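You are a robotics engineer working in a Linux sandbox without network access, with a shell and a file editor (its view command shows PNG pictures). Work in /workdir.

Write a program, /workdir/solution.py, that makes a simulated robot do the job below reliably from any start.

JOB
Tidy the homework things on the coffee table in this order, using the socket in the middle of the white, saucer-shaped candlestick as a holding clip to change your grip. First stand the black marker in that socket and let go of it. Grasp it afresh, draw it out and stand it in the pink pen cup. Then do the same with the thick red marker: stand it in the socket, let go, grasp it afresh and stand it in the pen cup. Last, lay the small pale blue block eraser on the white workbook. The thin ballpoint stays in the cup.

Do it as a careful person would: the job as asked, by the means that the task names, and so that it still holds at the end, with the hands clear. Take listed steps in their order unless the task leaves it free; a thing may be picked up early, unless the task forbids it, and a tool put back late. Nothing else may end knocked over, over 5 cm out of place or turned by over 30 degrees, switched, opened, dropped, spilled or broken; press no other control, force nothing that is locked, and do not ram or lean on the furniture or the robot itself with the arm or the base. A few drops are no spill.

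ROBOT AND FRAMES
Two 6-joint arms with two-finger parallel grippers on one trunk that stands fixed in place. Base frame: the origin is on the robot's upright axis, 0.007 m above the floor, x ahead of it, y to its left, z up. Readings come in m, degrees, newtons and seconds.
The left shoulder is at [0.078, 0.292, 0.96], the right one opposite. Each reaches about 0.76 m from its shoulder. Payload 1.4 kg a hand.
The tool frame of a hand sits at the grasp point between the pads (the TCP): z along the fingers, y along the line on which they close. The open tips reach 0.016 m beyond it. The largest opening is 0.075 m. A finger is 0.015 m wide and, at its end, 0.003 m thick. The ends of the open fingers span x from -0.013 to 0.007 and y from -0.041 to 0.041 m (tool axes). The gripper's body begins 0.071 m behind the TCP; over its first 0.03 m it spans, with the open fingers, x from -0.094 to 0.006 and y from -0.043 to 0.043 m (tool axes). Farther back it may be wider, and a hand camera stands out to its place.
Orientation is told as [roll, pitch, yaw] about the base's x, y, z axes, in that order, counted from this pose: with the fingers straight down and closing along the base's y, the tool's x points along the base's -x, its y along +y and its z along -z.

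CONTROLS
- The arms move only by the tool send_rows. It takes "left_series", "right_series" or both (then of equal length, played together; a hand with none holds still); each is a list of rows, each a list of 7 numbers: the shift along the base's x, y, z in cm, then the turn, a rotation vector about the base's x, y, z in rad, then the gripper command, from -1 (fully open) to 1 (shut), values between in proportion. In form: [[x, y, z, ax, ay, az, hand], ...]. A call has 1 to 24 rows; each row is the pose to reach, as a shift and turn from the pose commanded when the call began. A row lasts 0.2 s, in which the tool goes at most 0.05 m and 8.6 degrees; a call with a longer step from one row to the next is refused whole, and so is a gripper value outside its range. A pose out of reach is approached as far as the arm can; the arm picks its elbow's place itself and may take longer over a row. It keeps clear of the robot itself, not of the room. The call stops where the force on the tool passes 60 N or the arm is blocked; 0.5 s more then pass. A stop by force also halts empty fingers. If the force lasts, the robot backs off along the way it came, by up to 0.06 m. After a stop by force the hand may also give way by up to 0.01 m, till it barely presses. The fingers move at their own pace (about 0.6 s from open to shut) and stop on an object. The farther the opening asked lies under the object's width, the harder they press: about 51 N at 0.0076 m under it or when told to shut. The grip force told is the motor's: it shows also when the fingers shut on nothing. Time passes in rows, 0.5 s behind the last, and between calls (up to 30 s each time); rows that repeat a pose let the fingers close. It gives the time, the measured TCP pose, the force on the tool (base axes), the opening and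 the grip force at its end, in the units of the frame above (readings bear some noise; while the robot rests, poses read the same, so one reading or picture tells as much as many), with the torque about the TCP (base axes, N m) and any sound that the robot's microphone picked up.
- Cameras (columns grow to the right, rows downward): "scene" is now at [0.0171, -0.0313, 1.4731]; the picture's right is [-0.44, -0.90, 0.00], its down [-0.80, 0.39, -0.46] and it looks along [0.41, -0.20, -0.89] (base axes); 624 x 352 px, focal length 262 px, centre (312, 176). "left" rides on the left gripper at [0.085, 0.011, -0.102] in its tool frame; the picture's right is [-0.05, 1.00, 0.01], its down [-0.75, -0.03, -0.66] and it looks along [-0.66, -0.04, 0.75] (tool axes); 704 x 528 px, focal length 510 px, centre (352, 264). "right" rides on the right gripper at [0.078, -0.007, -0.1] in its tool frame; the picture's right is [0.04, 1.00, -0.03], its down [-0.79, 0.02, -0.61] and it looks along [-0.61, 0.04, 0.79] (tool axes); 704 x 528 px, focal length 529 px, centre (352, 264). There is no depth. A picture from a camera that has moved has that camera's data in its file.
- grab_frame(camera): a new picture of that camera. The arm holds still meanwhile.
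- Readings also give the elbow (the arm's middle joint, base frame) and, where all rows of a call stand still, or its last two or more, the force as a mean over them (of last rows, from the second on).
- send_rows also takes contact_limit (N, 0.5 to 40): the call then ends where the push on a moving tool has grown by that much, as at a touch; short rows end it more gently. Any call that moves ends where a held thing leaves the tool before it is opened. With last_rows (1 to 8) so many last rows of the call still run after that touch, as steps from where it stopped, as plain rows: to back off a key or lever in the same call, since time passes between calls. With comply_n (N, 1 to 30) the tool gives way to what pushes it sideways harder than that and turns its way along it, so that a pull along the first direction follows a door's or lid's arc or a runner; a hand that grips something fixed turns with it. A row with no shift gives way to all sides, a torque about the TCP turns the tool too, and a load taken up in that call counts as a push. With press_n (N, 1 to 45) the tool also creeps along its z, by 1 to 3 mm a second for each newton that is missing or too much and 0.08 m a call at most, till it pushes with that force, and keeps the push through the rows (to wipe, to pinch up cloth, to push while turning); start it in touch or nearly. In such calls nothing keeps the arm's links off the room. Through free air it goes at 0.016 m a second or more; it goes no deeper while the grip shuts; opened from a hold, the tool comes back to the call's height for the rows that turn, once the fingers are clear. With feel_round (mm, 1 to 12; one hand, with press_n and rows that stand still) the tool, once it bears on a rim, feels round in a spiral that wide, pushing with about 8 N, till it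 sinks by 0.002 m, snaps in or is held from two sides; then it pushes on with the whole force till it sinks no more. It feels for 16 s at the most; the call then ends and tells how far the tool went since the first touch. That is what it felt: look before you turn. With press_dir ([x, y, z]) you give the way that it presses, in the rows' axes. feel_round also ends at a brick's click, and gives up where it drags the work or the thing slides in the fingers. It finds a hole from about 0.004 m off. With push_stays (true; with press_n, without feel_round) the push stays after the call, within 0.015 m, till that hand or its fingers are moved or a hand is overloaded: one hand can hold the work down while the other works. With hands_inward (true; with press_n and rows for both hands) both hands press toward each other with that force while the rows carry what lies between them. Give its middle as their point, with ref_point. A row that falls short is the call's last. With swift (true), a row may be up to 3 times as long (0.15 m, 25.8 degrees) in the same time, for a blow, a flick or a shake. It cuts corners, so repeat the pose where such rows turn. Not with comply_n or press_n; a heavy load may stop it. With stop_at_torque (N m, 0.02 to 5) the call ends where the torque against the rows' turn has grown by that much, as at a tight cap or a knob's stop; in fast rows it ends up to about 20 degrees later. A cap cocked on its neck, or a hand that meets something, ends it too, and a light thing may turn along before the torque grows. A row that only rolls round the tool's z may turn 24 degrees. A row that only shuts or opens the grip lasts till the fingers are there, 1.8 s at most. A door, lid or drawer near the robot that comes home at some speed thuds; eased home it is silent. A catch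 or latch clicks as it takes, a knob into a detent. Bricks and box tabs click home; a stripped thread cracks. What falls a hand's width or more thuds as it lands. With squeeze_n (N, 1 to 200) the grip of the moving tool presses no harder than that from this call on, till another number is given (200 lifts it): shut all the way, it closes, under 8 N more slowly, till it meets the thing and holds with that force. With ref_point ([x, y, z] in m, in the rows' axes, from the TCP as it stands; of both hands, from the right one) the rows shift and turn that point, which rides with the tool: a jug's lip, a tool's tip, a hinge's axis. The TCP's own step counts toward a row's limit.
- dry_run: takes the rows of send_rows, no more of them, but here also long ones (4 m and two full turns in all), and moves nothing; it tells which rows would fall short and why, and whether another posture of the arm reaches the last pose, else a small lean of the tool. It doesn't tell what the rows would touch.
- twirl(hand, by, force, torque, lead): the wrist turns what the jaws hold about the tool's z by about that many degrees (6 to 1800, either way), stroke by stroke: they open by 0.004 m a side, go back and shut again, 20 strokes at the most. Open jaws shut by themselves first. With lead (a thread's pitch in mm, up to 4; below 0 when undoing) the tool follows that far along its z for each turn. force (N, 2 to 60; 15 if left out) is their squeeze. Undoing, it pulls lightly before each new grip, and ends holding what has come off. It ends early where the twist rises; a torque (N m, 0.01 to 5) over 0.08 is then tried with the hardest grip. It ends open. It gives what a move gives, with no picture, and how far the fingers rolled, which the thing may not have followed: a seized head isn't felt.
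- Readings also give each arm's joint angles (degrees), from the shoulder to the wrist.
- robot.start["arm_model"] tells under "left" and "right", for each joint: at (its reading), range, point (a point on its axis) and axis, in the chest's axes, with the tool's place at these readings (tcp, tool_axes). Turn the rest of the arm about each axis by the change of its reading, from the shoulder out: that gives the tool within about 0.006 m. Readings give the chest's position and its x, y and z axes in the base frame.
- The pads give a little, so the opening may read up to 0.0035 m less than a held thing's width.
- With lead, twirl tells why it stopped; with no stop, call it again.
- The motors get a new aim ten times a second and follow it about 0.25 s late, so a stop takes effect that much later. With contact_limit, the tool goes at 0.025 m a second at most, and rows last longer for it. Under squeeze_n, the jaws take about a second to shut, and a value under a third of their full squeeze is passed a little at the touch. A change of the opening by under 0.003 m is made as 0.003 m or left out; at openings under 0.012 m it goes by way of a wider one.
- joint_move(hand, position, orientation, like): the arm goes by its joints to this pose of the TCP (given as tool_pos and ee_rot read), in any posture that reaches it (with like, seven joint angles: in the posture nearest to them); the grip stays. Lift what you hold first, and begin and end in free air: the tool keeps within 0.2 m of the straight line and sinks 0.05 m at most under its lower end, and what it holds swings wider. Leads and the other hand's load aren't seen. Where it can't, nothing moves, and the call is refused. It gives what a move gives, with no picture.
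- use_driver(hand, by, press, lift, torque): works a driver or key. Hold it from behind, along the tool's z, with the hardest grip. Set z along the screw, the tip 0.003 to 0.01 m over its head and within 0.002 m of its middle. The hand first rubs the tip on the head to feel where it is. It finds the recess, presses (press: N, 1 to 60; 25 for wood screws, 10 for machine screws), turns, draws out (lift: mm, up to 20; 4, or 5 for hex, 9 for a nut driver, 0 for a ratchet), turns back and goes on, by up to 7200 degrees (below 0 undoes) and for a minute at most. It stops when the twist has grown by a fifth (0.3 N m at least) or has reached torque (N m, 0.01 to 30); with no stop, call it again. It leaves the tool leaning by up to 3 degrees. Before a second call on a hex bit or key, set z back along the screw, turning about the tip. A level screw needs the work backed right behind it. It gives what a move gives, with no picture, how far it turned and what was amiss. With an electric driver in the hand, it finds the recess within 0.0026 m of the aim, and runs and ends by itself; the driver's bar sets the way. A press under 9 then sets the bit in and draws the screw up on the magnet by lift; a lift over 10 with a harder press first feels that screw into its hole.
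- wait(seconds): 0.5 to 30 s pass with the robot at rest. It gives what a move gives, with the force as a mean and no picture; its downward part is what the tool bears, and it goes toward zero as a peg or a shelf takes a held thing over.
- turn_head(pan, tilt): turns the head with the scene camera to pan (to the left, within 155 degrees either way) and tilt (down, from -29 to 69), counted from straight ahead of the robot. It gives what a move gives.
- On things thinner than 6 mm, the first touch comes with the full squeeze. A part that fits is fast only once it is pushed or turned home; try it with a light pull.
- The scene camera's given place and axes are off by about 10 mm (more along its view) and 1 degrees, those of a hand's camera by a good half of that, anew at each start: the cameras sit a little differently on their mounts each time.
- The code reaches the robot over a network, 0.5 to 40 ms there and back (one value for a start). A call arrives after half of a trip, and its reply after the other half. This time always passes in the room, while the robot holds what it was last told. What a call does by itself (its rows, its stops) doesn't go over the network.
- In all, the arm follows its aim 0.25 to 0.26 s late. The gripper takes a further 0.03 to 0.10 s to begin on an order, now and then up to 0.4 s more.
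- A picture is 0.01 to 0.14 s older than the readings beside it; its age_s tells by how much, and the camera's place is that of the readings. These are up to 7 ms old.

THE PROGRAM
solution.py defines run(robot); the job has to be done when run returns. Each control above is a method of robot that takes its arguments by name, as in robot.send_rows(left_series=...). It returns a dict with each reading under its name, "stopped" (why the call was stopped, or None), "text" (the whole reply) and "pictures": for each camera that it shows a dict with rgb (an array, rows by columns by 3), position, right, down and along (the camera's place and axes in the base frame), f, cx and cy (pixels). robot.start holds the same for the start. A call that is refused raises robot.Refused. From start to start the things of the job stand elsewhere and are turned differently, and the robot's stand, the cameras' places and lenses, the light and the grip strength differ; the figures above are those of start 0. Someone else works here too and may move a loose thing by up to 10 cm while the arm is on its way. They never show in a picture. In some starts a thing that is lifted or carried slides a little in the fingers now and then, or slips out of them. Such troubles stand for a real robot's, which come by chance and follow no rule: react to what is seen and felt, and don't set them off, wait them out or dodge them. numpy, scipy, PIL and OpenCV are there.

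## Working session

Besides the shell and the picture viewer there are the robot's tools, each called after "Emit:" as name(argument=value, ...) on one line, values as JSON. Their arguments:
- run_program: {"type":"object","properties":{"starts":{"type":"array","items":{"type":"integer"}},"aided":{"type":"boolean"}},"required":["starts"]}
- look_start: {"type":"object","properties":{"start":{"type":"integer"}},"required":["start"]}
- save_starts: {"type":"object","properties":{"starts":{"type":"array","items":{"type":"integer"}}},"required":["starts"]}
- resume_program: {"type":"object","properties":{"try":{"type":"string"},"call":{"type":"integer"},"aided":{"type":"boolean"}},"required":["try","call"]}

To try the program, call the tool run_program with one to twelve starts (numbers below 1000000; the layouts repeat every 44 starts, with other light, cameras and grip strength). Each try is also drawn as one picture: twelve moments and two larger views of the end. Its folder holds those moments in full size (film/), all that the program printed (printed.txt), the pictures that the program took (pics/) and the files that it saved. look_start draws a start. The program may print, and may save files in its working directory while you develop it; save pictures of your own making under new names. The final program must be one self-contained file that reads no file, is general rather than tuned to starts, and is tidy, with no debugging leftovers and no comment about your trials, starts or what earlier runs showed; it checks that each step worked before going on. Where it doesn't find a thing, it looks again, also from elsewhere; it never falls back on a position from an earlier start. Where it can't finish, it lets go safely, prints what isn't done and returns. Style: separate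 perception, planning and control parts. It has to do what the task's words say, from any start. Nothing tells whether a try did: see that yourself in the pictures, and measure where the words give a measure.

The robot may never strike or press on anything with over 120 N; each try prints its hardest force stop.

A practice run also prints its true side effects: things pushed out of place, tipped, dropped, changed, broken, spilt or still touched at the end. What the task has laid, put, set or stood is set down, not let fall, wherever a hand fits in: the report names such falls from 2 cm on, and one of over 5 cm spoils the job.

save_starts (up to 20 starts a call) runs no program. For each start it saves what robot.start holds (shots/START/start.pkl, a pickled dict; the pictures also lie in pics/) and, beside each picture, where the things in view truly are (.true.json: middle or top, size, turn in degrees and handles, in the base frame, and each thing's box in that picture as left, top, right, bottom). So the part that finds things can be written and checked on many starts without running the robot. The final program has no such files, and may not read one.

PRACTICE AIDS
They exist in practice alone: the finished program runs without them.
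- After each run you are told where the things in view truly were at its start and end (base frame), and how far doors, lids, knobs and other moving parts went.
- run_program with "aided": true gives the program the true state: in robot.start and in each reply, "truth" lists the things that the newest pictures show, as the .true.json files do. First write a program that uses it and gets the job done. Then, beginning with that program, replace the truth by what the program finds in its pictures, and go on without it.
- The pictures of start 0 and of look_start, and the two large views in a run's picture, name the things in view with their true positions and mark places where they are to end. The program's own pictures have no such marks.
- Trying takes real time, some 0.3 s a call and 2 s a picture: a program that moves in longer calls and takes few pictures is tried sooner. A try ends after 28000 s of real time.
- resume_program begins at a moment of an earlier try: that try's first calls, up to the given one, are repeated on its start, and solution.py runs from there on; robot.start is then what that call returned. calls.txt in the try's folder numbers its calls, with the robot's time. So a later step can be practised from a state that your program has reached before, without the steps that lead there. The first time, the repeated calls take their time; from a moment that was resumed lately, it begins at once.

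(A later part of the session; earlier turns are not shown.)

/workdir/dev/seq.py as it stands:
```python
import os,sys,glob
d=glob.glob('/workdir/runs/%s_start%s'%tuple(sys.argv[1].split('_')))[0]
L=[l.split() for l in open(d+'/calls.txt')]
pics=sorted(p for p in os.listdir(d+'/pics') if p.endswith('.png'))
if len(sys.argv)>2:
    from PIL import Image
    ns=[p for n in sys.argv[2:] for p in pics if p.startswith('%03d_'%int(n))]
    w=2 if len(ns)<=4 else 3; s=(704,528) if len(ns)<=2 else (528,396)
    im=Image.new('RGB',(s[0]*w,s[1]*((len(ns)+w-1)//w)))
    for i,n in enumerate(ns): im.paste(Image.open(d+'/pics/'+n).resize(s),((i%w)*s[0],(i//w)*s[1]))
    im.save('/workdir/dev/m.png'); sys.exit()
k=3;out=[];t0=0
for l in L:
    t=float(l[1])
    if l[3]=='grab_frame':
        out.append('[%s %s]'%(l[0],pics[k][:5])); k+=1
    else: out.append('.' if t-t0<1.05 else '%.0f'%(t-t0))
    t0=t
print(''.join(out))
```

```bash
cd /workdir/dev && cat ../runs/062_start6381/printed.txt && python3 seq.py 062_6381
```

```text
Trying again: the black marker slipped out of the fingers.
Trying again: the black marker slipped out of the fingers.
Trying again: the eraser is not seen where it was.
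531[4 005_s]5[6 007_l]3[8 010_l]4[10 012_l]55.[14 018_l]2[16 020_l]3[18 023_l]7[20 026_l]635[24 032_r]5.[27 036_r]4[29 039_r]4[31 041_r]55[34 045_r]3[36 048_r]7[38 051_r]7[40 054_r]5[42 057_r]2[44 059_r]5[46 062_r]4[48 064_r]11[50 067_r]21111.....[61 079_r]212411...1....1226.[81 102_r]7.[84 106_r]21111.....[95 118_r]312323[102 126_r]3[104 128_r]6[106 131_r]11111.....[117 143_r]312252[124 151_r]4[126 153_r]7.[129 157_r]21111....[139 167_r]31262[145 174_r]2[147 176_r]3[149 179_r]4[151 181_r]31[154 184_r]51[157 187_r]511.......1.......2221[180 212_r]111......22[192 225_r]11......21[203 236_r]11......21[214 248_r]111.......1......2221[236 271_r]111.....22[247 283_r]111......2211[261 297_r]11.......1.......2235452[286 324_l]4[288 326_l]6454[293 332_r]4[295 334_r]2[297 336_r]615[301 341_l]21113111224[313 353_l]2[315 355_l]2[317 357_l]211..........1........121525[346 388_r]4[348 390_r]6[350 392_r]9[352 394_r]11111......[364 407_r]312411........1224[383 427_r]7.63[388 432_l]22111....[398 443_l]2126.[404 449_l]2[406 451_l]3[408 453_l]3[410 455_l]31[413 458_l]41[416 461_l]41......1.....211[434 480_l]11.....22[444 490_l]11.....2211[456 503_l]111.......1.....2224[477 524_l]61[480 527_l]55.[484 532_r]3[486 534_r]3[488 536_r]4[490 538_r]22113111124[502 550_r]2[504 552_r]2[506 555_r]211..............1....12122[534 583_r]3[536 585_r]6[538 587_r]6.[541 591_r]4[543 593_r]63[546 596_r]61[549 599_r]4[551 601_r]21111...31262[565 616_s]21.......12151[580 631_r]4[582 633_r]4
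```

View /workdir/runs/062_start6381/film.png

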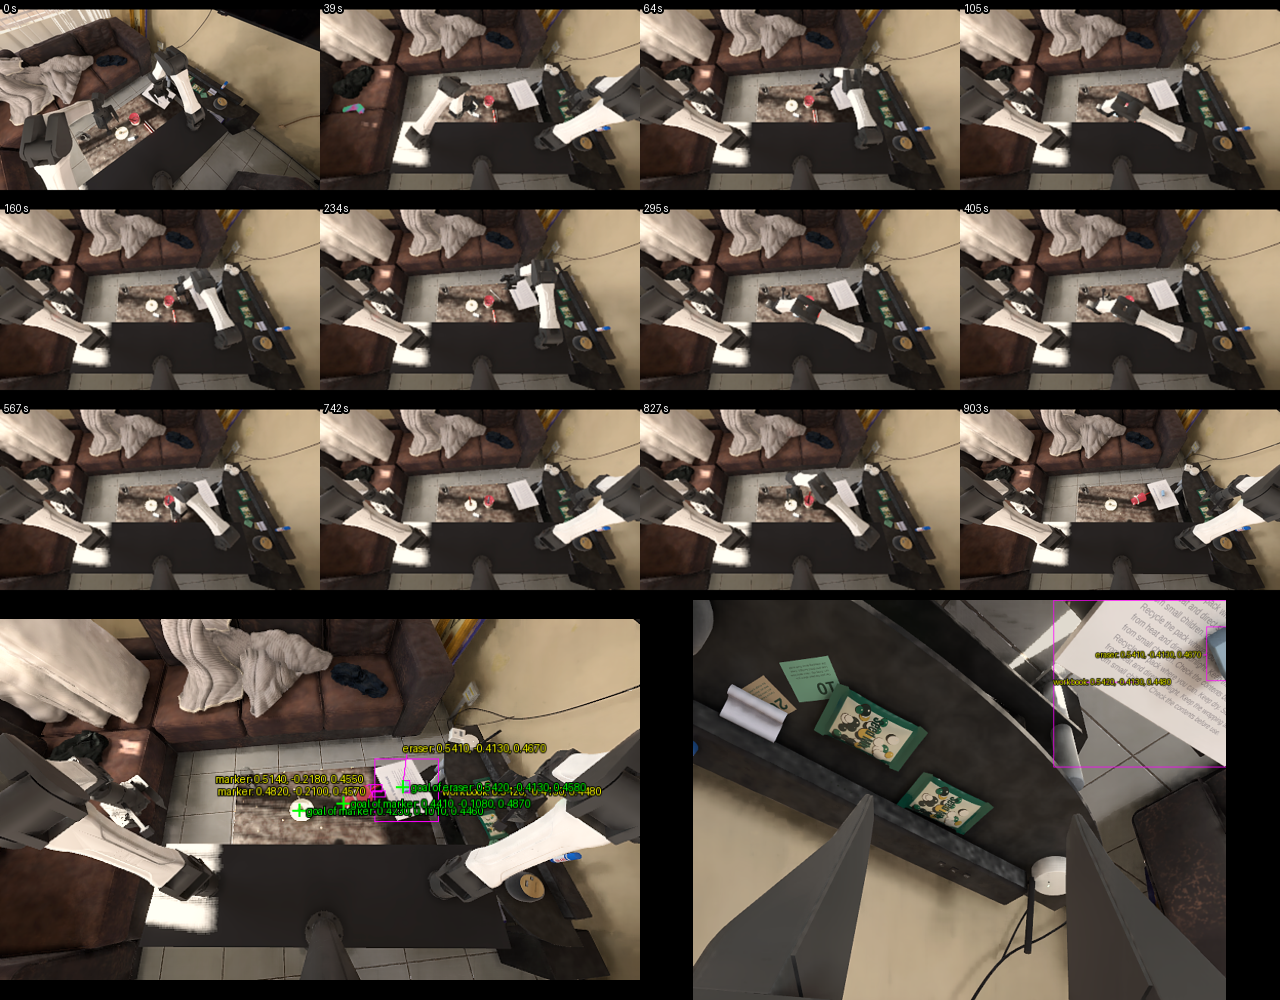

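```bash
cd /workdir/dev && cat parts/p6_job*
```

```text
# ======================================================================================
# The job
# ======================================================================================

GOOD_PLAN = 0.004
# Where to feel for the socket: (distance, degrees from the way that the fingers point).
FEELING_ROUND = [(0, 0), (0, 0), (0.006, 180), (0.006, 0), (0.012, 180), (0.006, 120), (0.006, -120),
                 (0.006, 60), (0.006, -60), (0.012, 0)]


class Scout:
    """Looks about with the head and the hands, and keeps the world up to date."""

    def __init__(self, robot, arms, world):
        self.robot, self.arms, self.world = robot, arms, world

    def travel(self, arm, joints):
        """Take an arm to these joints by a clear way, with the other arm parked."""
        if norm(arm.other.joints() - parked(arm.other.side)) > 0.3 and norm(joints - parked(arm.side)) > 0.3:
            self.travel(arm.other, parked(arm.other.side))
        space = Space(arm, self.world, other_stays=True)
        for _ in range(4):
            waypoints, clearance = space.route(arm.joints(), joints)
            if clearance > min(0, space.clearance(arm.joints())) - 0.003:
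                return arm.follow(waypoints)
        raise Setback(f'the {arm.side} arm has no clear way')

    def go(self, arm, pose):
        self.travel(arm, arm.joints_for(pose))

    def rise(self, arm):
        """Lift a hand straight out from among the things."""
        lifts = np.arange(0, 0.19, 0.02)
        poses = shift(times(lifts, Z)) @ arm.pose()
        joints = arm.joints_for(poses)
        merit = np.minimum(Space(arm, self.world).clearance(joints), 0.035)
        if arm.load:
            merit += 0.01 * np.minimum(lifts, 0.06)
        margin = arm.linkage().margin(joints)
        best = np.where(margin > min(margin[0], 0) - 0.002, merit, -1).argmax()
        if best:
            arm.glide(poses[best])

    def park(self):
        for arm in sorted(self.arms.values(), key=lambda arm: -arm.pose()[2, 3]):
            if norm(arm.joints() - parked(arm.side)) > 0.3:
                self.travel(arm, parked(arm.side))

    def scene_view(self, toward=None):
        if toward is not None:
            self.robot.turn_head(pan=float(np.arctan2(toward[1], toward[0]) / DEG), tilt=66)
        view = SceneView(self.robot.grab_frame(camera='scene')['pictures']['scene'], self.world.scene_mount)
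        stand = [(STAND_EDGE_X, -0.4), (STAND_EDGE_X, 0.4), (-0.1, 0.4), (-0.1, -0.4)]
        view.hide(view.project(np.c_[stand, [STAND_Z] * 4]), margin=1)
        for arm in self.arms.values():
            links = [origin(f) for f in arm.linkage().frames(arm.joints())]
            for link, radius in zip(zip(links, links[1:]), (0.04, 0.04, 0.04, 0.035)):
                distance = norm(np.mean(link, 0) - origin(view.camera()))
                view.hide(view.project(np.array(link)), margin=int(radius / distance * view.focal))
        return view

    def survey(self):
        """Find the things roughly with the head camera, beginning with the cup."""
        world = self.world
        self.park()
        for pan in (0, -40, 40, -80, 80):
            view = self.scene_view(heading(pan * DEG))
            cup = world.detect(view, CUP, 0.5 * heading(pan * DEG), 0.45)
            candlestick = cup and world.detect(view, CANDLESTICK, cup.position(), 0.3, least=0.4)
            if candlestick:
                break
        else:
            raise Setback('the pen cup and the candlestick are not in sight')
        others = [world.detect(view, kind, cup.position(), radius, least=0.55)
                  for kind, radius in ((WORKBOOK, 0.48), (ERASER, 0.33), (RED, 0.3))]
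        for found in filter(None, [cup, candlestick, *others]):
            world.sighted(found, view, same_within=0)
        world.refine()
        self.calibrate(self.nearest_arm(world.things[CANDLESTICK].position()))
        world.supported += [world.things[kind].position() for kind in (CUP, CANDLESTICK)]
        return True

    def glance(self, kind):
        """Where the head camera sees a thing, if it does."""
        world = self.world
        if kind is BLACK:
            return None
        if not any(arm.load for arm in self.arms.values()):
            self.park()
        view = self.scene_view(world.last_place[CUP])
        found = world.detect(view, kind, world.last_place[CUP], 0.5, least=0.45)
        return found and found.position()

    def nearest_arm(self, point):
        """The arm to look at a point with: one that is at work anyway, unless it is much farther."""
        def effort(arm):
            busy = norm(arm.joints() - parked(arm.side)) > 0.3
            return (norm((point - origin(arm.linkage().root)) * LEVEL)
                    - 0.1 * arm.calibration.done - 0.08 * busy - bool(arm.load))

        return min(self.arms.values(), key=effort)

    def calibrate(self, arm):
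        """Learn an arm's errors from views of its fingers, the candlestick and the cup."""
        if arm.calibration.done:
            return
        world, views = self.world, []
        before = world.things[CANDLESTICK].position()
        arm.open()
        for joints in plan_calibration(arm, world, 6):
            self.travel(arm, joints)
            views.append(arm.look())
        world.sightings += fit_fingers(views)
        seen = 0
        for view in views:
            view.hide_hand()
            for kind in (CANDLESTICK, CUP):
                found = world.detect(view, kind, world.things[kind].position(), 0.09, UNSURE_LIFTS)
                seen += bool(found) and world.sighted(found, view, same_within=np.inf) < 0.15
        world.refine()
        world.shift_pens(world.things[CANDLESTICK].position() - before)
        if seen < 6:
            raise Setback(f'the {arm.side} camera did not see the candlestick and the cup')
        arm.calibration.done = True

    def look_at(self, points, **wishes):
        arm = self.nearest_arm(points.mean(0))
        self.calibrate(arm)
        self.travel(arm, plan_view(arm, self.world, points, **wishes))
        return arm.look()

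    def check(self, view, kind, centre=None, radius=0.12, same_within=0.01):
        """Look for a resting thing in a picture; gives how far it is from its believed place."""
        world = self.world
        detect = world.detect_pen if isinstance(kind, Pen) else world.detect
        found = detect(view, kind, world.things[kind].position() if centre is None else centre, radius)
        if not found:
            return np.nan
        gap = world.sighted(found, view, same_within)
        world.refine()
        return gap

    def areas(self, kind):
        """Where to search for a thing, the likeliest place first."""
        places = self.world.last_place
        yield places.get(kind, places.get(RED if kind is BLACK else None))
        yield self.glance(kind)
        back = np.arctan2(-places[CUP][1], -places[CUP][0])
        for angle in (25, -25, 80, -80, 150, -150):
            yield places[CUP] + 0.21 * heading(back + angle * DEG)

    def search(self, kind, area):
        """Look over a part of the table for a resting thing; gives the view."""
        area = np.r_[area[:2], self.world.table.height()]
        view = self.look_at(area + disc(0.15, 0.045), distances=(0.35, 0.52))
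        self.check(view, kind, area, 0.2)
        return view

    def confirm(self, kind, views):
        """Look at a thing where it is believed to be, till pictures from two sides agree on its place."""
        gap = np.inf
        while gap >= 0.012 and len(views) < 4:
            views.append(self.look_at(outskirts(self.world.things[kind]), unlike=views[-1:],
                                      distances=(0.22, 0.42 + 0.12 * (kind is WORKBOOK))))
            gap = self.check(views[-1], kind)
        neighbour = kind is BLACK and self.world.things.get(RED)
        if neighbour and Outline(neighbour, views[-1]).visible.mean() > 0.6:
            self.check(views[-1], RED)
        return gap < 0.012

    def see_on_paper(self):
        """Look from several sides whether the eraser lies where it was laid."""
        views = []
        for _ in range(3):
            views.append(self.look_at(outskirts(self.world.things[ERASER]), tilts=(18, 40), unlike=views))
            if self.world.shows_on_paper(views[-1]):
                return True
        return False

    def find(self, kind):
        """Look for a resting thing where it is believed to be, then elsewhere."""
        world = self.world
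        areas, area = (area for area in self.areas(kind) if area is not None), None
        while True:
            with contextlib.suppress(OutOfSight):
                views = [] if area is None else [self.search(kind, area)]
                if kind in world.things and self.confirm(kind, views):
                    world.supported.append(world.things[kind].position())
                    return True
            if kind not in (CUP, CANDLESTICK):
                world.things.pop(kind, None)
            area = next(areas, None)
            if area is None:
                return False

    def require(self, kind):
        """Find a thing anew; of the cup, also how the pens lean in it."""
        if not self.find(kind):
            raise Setback(f'the {kind.name} is not to be found')
        if kind is CUP:
            self.find_standing(BALLPOINT, CUP)

    def find_standing(self, pen, holder):
        """Look from several sides at how the pens lean in a holder; tells whether this one is there."""
        world = self.world
        points = lathe((0.05, 0.01), (0.04, 0.12), (0.05, 0.2))[::3]
        tilts = (6, 26) if holder is CUP else (24, 45)
        views = []
        for _ in range(4):
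            views.append(self.look_at(world.things[holder].position() + points, distances=(0.27, 0.4),
                                      tilts=tilts, unlike=views))
            if self.check(views[-1], holder) > 0.01:
                del views[:-1]
            if len(views) > 1 and pen in world.sight_standing(views, pen, holder):
                return True
        return False

    def locate(self, pen, holders):
        """In which of these holders a marker stands (None: it lies on the table)."""
        world = self.world
        believed, known = world.holder_of(pen), world.things.get(pen)
        for holder in sorted(holders, key=lambda holder: holder is not believed):
            if self.find_standing(pen, holder) if holder else self.find(pen):
                return holder
            world.things.pop(pen, None)
        if believed is not CUP:
            raise Setback(f'the {pen.name} is not to be found')
        print(f'The {pen.name} was let go in the cup and is nowhere else, but is not plainly seen there.')
        known.carrier, world.things[pen] = world.things[CUP], known
        return CUP


class Insertion:
    """Brings the lower end of a held marker into the socket, by sight and then by touch."""

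    def __init__(self, arm, world):
        self.arm, self.world = arm, world
        self.stance = plan_socket_stance(arm, world)
        self.socket, self.grasped = world.things[CANDLESTICK], arm.load
        self.socket_seen, self.views, self.depths, self.rimless_spots = False, [], [], 0

    def above(self, height, offset=0.0):
        """The tool's pose with the marker's end this high over the socket's floor."""
        return shift(self.socket.position() + offset) @ self.stance @ shift(height * Z) @ self.arm.load.grip()

    def outward(self, degrees):
        """A level direction, counted from the way that the fingers point."""
        return heading(degrees * DEG + np.arctan2(*axis(self.above(0), 2)[1::-1]))

    def look(self, radius):
        """Measure socket and marker anew; once seen, the socket is looked for within this radius."""
        view = self.arm.look()
        found = self.world.detect_socket(view, self.socket, radius if self.socket_seen else 0.016)
        if found:
            self.socket, self.socket_seen = found, True
        if not self.depths:
            self.views.append(view)
            self.arm.load = measure_held(self.grasped, self.views)

    def sinks_at(self, offset):
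        """Lower the marker this far from where the socket is seen; tells whether it gets past the rim."""
        arm, depths = self.arm, self.depths
        way, mouth = -axis(self.stance, 2), SOCKET_TOP - SOCKET_FLOOR
        rim = -min([-mouth, *depths])
        if depths:
            arm.glide(shift(-(depths[-1] + rim + 0.025) * way) @ arm.pose())
        arm.descend_to(self.above(rim + 0.015, offset))
        self.look(0.008 if depths else 0.003)
        arm.descend_to(self.above(rim + 0.008, offset))
        depth = arm.touch_down(self.above(mouth, offset), 0.012, way) - mouth
        depths.append(depth if depth < np.inf else arm.touch_down(self.above(0, offset), 0.022, way))
        if depths[-1] == np.inf:
            raise BadGrip(f'the {arm.load.kind.name} did not meet the candlestick')
        return depths[-1] > np.clip(min(depths) + 0.018, -0.018, -0.009)

    def hole_at(self, distance, degrees):
        """An end that isn't well seen may also sink beside the socket; only the hole has a rim on both sides."""
        here, beyond, before = times(distance + np.array([0, 0.013, -0.013]), self.outward(degrees))
        if not self.sinks_at(here):
            return False
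        load = self.arm.load
        if load.well_seen and (not distance or load.end_clearness > 0.5):
            return True
        untried = [beyond] if distance else [beyond, before]
        if not any(map(self.sinks_at, untried)):
            return self.sinks_at(here)
        self.rimless_spots += 1
        if self.rimless_spots > 1:
            raise BadGrip(f'the {load.kind.name} comes down beside the socket')
        return False

    def find_hole(self):
        return any(itertools.starmap(self.hole_at, FEELING_ROUND))


class Hands:
    """Takes things up and puts them down."""

    def __init__(self, arms, world, scout):
        self.arms, self.world, self.scout = arms, world, scout
        self.doubted, self.lowered_into_cup, self.taken_anew = {}, [], []
        self.picked_at = None  # the load's footing and grip, if it comes from the table

    def expect(self, seen, kind):
        """Break off for a new look at a thing that isn't seen, unless such a look found it unmoved."""
        position = self.world.things[kind].position()
        if not seen and norm(position - self.doubted.get(kind, np.inf)) > 0.012:
            self.doubted[kind] = position
            raise Setback(f'the {kind.name} is not seen where it was')

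    def pick(self, arm, kind, grip):
        """Take a resting thing off the table."""
        world, scout = self.world, self.scout
        opening = pick_opening(world, kind, grip)
        scout.calibrate(arm)
        scout.go(arm, shift(0.06 * Z) @ footing(world.things[kind]) @ grip)
        if kind is ERASER:
            self.expect(scout.check(arm.look(), kind, radius=0.025, same_within=0.02) < 0.02, kind)
        else:
            self.expect(world.track_pen(arm.look(), kind), kind)
        arm.open(opening)
        goal = footing(world.things[kind]) @ grip
        arm.misses.append(goal)
        arm.approach(goal, -Z, (0.04, 0.027, 0.01))
        beyond = -0.001 if kind is ERASER else 0.008
        depth = min(arm.touch_down(goal, beyond), beyond)
        if depth < -0.009:
            raise Setback(f'the fingers did not get down beside the {kind.name}')
        pose = shift(-depth * Z) @ world.things[kind].pose()
        if kind is not ERASER:
            world.things[kind].guess = shift(-depth * Z) @ world.things[kind].guess
            self.expect(world.track_pen(arm.look(), kind), kind)
        arm.grasp(kind, pose)
        arm.misses.clear()
        self.picked_at = footing(world.things.pop(kind)), grip
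        arm.glide(shift(0.05 * Z) @ arm.pose())

    def lay(self, arm, spot, grip):
        """Set the load down on a footing and let go."""
        kind = arm.load.kind
        arm.approach(spot @ grip, -Z, [0.03])
        arm.touch_down(spot @ grip, beyond=0.025)
        arm.open(arm.opening + 0.018)
        self.world.put(kind, spot)
        self.world.last_place[kind] = origin(spot)
        arm.glide(shift(0.06 * Z) @ arm.pose())
        arm.open()

    def lay_on_table(self, arm, spot, grip):
        self.scout.go(arm, shift(0.05 * Z) @ spot @ grip)
        self.lay(arm, spot, grip)

    def fetch(self, kind, grips):
        """Take a thing in one of these grips; if none is in reach, only lay it where one will be."""
        merit, arm, grip = plan_pick(self.arms, self.world, kind, grips)
        relay = plan_relay(self.arms, self.world, kind, grips) if merit < GOOD_PLAN else [-1]
        if max(merit, relay[0]) < -0.02:
            raise Setback(f'the {kind.name} cannot be reached')
        if merit > relay[0] - 0.002:
            self.pick(arm, kind, grip)
            return arm
        _, arm, first_grip, spot, grip = relay
        self.pick(arm, kind, first_grip)
        self.lay_on_table(arm, spot, grip)
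        return None

    def let_stand(self, arm, holder, opening):
        """Let go of a marker whose lower end is down in a holder, and draw the hand back."""
        world, pen = self.world, arm.load.kind
        stance = shift(-world.things[holder].position()) @ arm.pose() @ inverse(arm.load.grip())
        arm.open(opening)
        world.put(holder, footing(world.things[holder]))
        world.things[pen] = world.standing(pen, holder, origin(stance), axis(stance, 2))
        world.last_place[pen] = world.things[holder].position()
        arm.glide(shift(0.025 * Z) @ arm.pose() @ shift(-0.05 * Z))
        self.scout.rise(arm)
        arm.open()

    def stand_in_socket(self, arm):
        """Look at a held marker against several grounds, then lower it into the socket and let go."""
        insertion, pen = Insertion(arm, self.world), arm.load.kind
        for pose in plan_asides(arm, self.world, insertion.above(0.1), 0.05, 3):
            self.scout.go(arm, pose)
            insertion.look(0.016)
        self.scout.go(arm, insertion.above(0.1))
        insertion.look(0.008)
        arm.descend_to(insertion.above(0.065, 0.008 * insertion.outward(0)))
        insertion.look(0.003)
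        self.expect(insertion.socket_seen, CANDLESTICK)
        if self.picked_at and arm.load.score < 0.3 and self.taken_anew.count(pen) < 2:
            self.taken_anew.append(pen)
            raise BadGrip(f'the {pen.name} is not seen in the fingers as it was grasped')
        if not insertion.find_hole():
            raise Setback(f'the {pen.name} did not go into the socket')
        self.let_stand(arm, CANDLESTICK, FULLY_OPEN)

    def regrasp(self, pen):
        """Grasp the marker in the socket afresh and draw it out."""
        world, scout = self.world, self.scout
        merit, arm, grip = plan_regrasp(self.arms, world, pen)
        if merit < -0.015:
            raise Setback(f'the {pen.name} cannot be taken from the socket to the cup')
        scout.calibrate(arm)
        scout.go(arm, lower_end(world.things[pen]) @ grip @ shift(-0.06 * Z))
        view = arm.look()
        holder_shows = Outline(world.things[CANDLESTICK], view).visible.mean() > 0.4
        if holder_shows:
            self.expect(scout.check(view, CANDLESTICK) < 0.01, CANDLESTICK)
        self.expect(world.track_pen(view, pen) or holder_shows, pen)
        arm.open(0.045)
        foot = lower_end(world.things[pen])
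        arm.approach(foot @ grip, axis(foot @ grip, 2), (0.035, 0.012, 0))
        arm.grasp(pen, world.things[pen].pose())
        del world.things[pen]
        self.picked_at = None
        world.put(CANDLESTICK, footing(world.things[CANDLESTICK]))
        pivot = world.things[CANDLESTICK].position() + 0.02 * Z
        upright = shift(pivot) @ swing(axis(foot, 2), Z) @ shift(-pivot) @ arm.pose()
        arm.glide(shift(0.008 * Z) @ upright, pace=0.3)
        arm.approach(shift(0.06 * Z) @ upright, Z, (0.045, 0.03, 0))
        return arm

    def stand_in_cup(self, arm):
        """Look at a held marker against several grounds, then lower it to the cup's floor and let go.

        A marker that has slid in the fingers meets the floor early, so each further attempt allows for more.
        """
        world, scout, pen = self.world, self.scout, arm.load.kind
        stance = plan_cup_stance(arm, world)

        def above(height):
            return shift(world.things[CUP].position()) @ stance @ shift(height * Z) @ arm.load.grip()

        views = []
        for pose in plan_asides(arm, world, above(CUP_HOVER), 0.07, 2) + [above(CUP_HOVER)]:
            scout.go(arm, pose)
            views.append(arm.look())
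        arm.load = measure_held(arm.load, views)
        cup_shows = Outline(world.things[CUP], views[-1]).visible.mean() >= 0.4
        view = views[-1] if cup_shows else scout.scene_view()
        self.expect(scout.check(view, CUP, radius=0.05) < 0.015, CUP)
        arm.descend_to(above(CUP_TOP + 0.005))
        allowance = min(0.014 + 0.014 * self.lowered_into_cup.count(pen), 0.04)
        self.lowered_into_cup.append(pen)
        if not -allowance < arm.touch_down(above(0), 0.045, -axis(stance, 2)) < np.inf:
            raise Setback(f'the {pen.name} did not go down to the bottom of the cup')
        self.let_stand(arm, CUP, 0.035)

    def lay_on_workbook(self, arm):
        world, scout = self.world, self.scout
        spots, dislike = workbook_spots(world)
        _, spot, grip = plan_laying(arm, world, spots, dislike, without=[WORKBOOK])
        scout.go(arm, shift(0.06 * Z) @ spot @ grip)
        self.expect(scout.check(scout.scene_view(), WORKBOOK, radius=0.04) < 0.02, WORKBOOK)
        self.lay(arm, spot, grip)

    def put_down(self, arm):
        """Get rid of a load safely: on a free spot, else where it was taken from, else right beneath."""
        spots, room = free_spots(self.world, arm.load.kind, 600)
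        merit, spot, grip = plan_laying(arm, self.world, spots, np.maximum(0.025 - room, 0))
        try:
            if merit > -0.002:
                self.lay_on_table(arm, spot, grip)
            elif self.picked_at:
                self.lay_on_table(arm, *self.picked_at)
            else:
                self.stand_in_socket(arm)
        except Setback:
            if arm.load:
                arm.touch_down(arm.pose(), beyond=0.2)
                arm.open()

    def recover(self):
        """After a setback, get both hands free and clear."""
        for arm in self.arms.values():
            self.scout.rise(arm)
            if arm.load:
                self.put_down(arm)
                self.scout.rise(arm)
            if arm.lost:
                self.world.last_place.update([arm.lost])
                arm.lost = None
            arm.open()


class Job:
    """Looks at how far each part of the job has got, and takes the next step from there."""

    def __init__(self, robot):
        self.arms = {side: Arm(robot, side) for side in SIDES}
        self.arms['left'].other, self.arms['right'].other = self.arms['right'], self.arms['left']
        self.world = World()
        self.scout = Scout(robot, self.arms, self.world)
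        self.hands = Hands(self.arms, self.world, self.scout)
        self.stood_in_socket = set()

    def persist(self, advance, setbacks=7):
        """Advance a part of the job till it is seen to be done."""
        troubled = False
        for _ in range(20):
            try:
                if troubled:
                    self.hands.recover()
                troubled, done = False, advance()
                self.hands.doubted.clear()
                if done:
                    return
            except Setback as setback:
                troubled, setbacks = True, setbacks - 1
                if not setbacks:
                    raise
                print(f'Trying again: {setback}.')
        raise Setback('too many attempts')

    def deliver(self, arm, put, target, attempts=4):
        """Put a load in its place, looking at that place again after a failure."""
        for left in reversed(range(attempts)):
            try:
                return put(arm)
            except Setback as setback:
                if not left or not arm.load or isinstance(setback, BadGrip):
                    raise
                print(f'Trying again: {setback}.')
                self.scout.rise(arm)
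                self.scout.require(target)

    def look_over_table(self):
        for kind in (ERASER, RED, WORKBOOK):
            self.scout.find(kind)
        self.scout.find_standing(BALLPOINT, CUP)
        return True

    def advance_marker(self, pen):
        scout, hands = self.scout, self.hands
        holder = scout.locate(pen, [CANDLESTICK] + [CUP] * (pen in self.stood_in_socket) + [None])
        if holder is CANDLESTICK:
            self.stood_in_socket.add(pen)
            scout.require(CUP)
            self.deliver(hands.regrasp(pen), hands.stand_in_cup, CUP)
        elif holder is None:
            arm = hands.fetch(pen, grips_for_socket(self.arms, self.world, pen))
            if arm:
                self.deliver(arm, hands.stand_in_socket, CANDLESTICK)
        return holder is CUP

    def advance_eraser(self):
        scout, hands, world = self.scout, self.hands, self.world

        def laid():
            return ERASER in world.things and world.on_workbook(world.things[ERASER].corners())

        scout.require(WORKBOOK)
        if not (laid() and scout.see_on_paper()):
            scout.require(ERASER)
        if laid():
            return True
        arm = hands.fetch(ERASER, grips_for_workbook(self.arms, world))
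        if arm:
            self.deliver(arm, hands.lay_on_workbook, WORKBOOK)
        return False

    def withdraw(self):
        self.hands.recover()
        self.scout.park()
        return True

    def run(self):
        parts = {'find the table': self.scout.survey,
                 'look over the things': self.look_over_table,
                 'stand the black marker in the cup': lambda: self.advance_marker(BLACK),
                 'stand the red marker in the cup': lambda: self.advance_marker(RED),
                 'lay the eraser on the workbook': self.advance_eraser}
        try:
            for name in list(parts):
                self.persist(parts[name])
                del parts[name]
        except Setback as setback:
            print(f'Not done, as {setback}:', '; '.join(parts) + '.')
        try:
            self.persist(self.withdraw, setbacks=4)
        except Setback as setback:
            print(f'The hands are not drawn back, as {setback}.')


def run(robot):
    Job(robot).run()
```

```bash
cd /workdir/dev && python3 seq.py 062_6381 583 585 587 591 593 596 599 601 616 && sed -n 530,583p ../runs/062_start6381/calls.txt | cut -c1-150
```

```text
530 807.4 s send_rows
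531 808.7 s send_rows
532 810.2 s send_rows
533 812.0 s send_rows
534 812.0 s grab_frame
535 814.8 s send_rows
536 814.8 s grab_frame
537 821.0 s send_rows
538 821.0 s grab_frame
539 826.9 s send_rows
540 827.8 s send_rows
541 827.8 s grab_frame
542 832.1 s send_rows
543 832.1 s grab_frame
544 837.8 s send_rows
545 840.7 s send_rows
546 840.7 s grab_frame
547 846.5 s send_rows
548 847.6 s send_rows
549 847.7 s grab_frame
550 851.5 s send_rows
551 851.6 s grab_frame
552 853.1 s send_rows
553 854.4 s send_rows
554 855.7 s send_rows
555 857.0 s send_rows
556 858.1 s send_rows
557 859.1 s send_rows
558 860.0 s send_rows
559 860.9 s send_rows
560 864.0 s send_rows
561 865.2 s send_rows
562 867.1 s send_rows
563 872.6 s send_rows
564 874.5 s send_rows
565 874.5 s grab_frame
566 876.2 s send_rows
567 877.3 s send_rows
568 878.2 s send_rows
569 879.2 s send_rows
570 880.1 s send_rows
571 881.0 s send_rows
572 881.9 s send_rows
573 882.8 s send_rows
574 883.8 s send_rows
575 885.1 s send_rows
576 887.0 s send_rows
577 888.3 s send_rows
578 893.7 s send_rows
579 895.0 s send_rows
580 895.0 s grab_frame
581 898.5 s send_rows
582 898.5 s grab_frame
583 902.6 s send_rows
```

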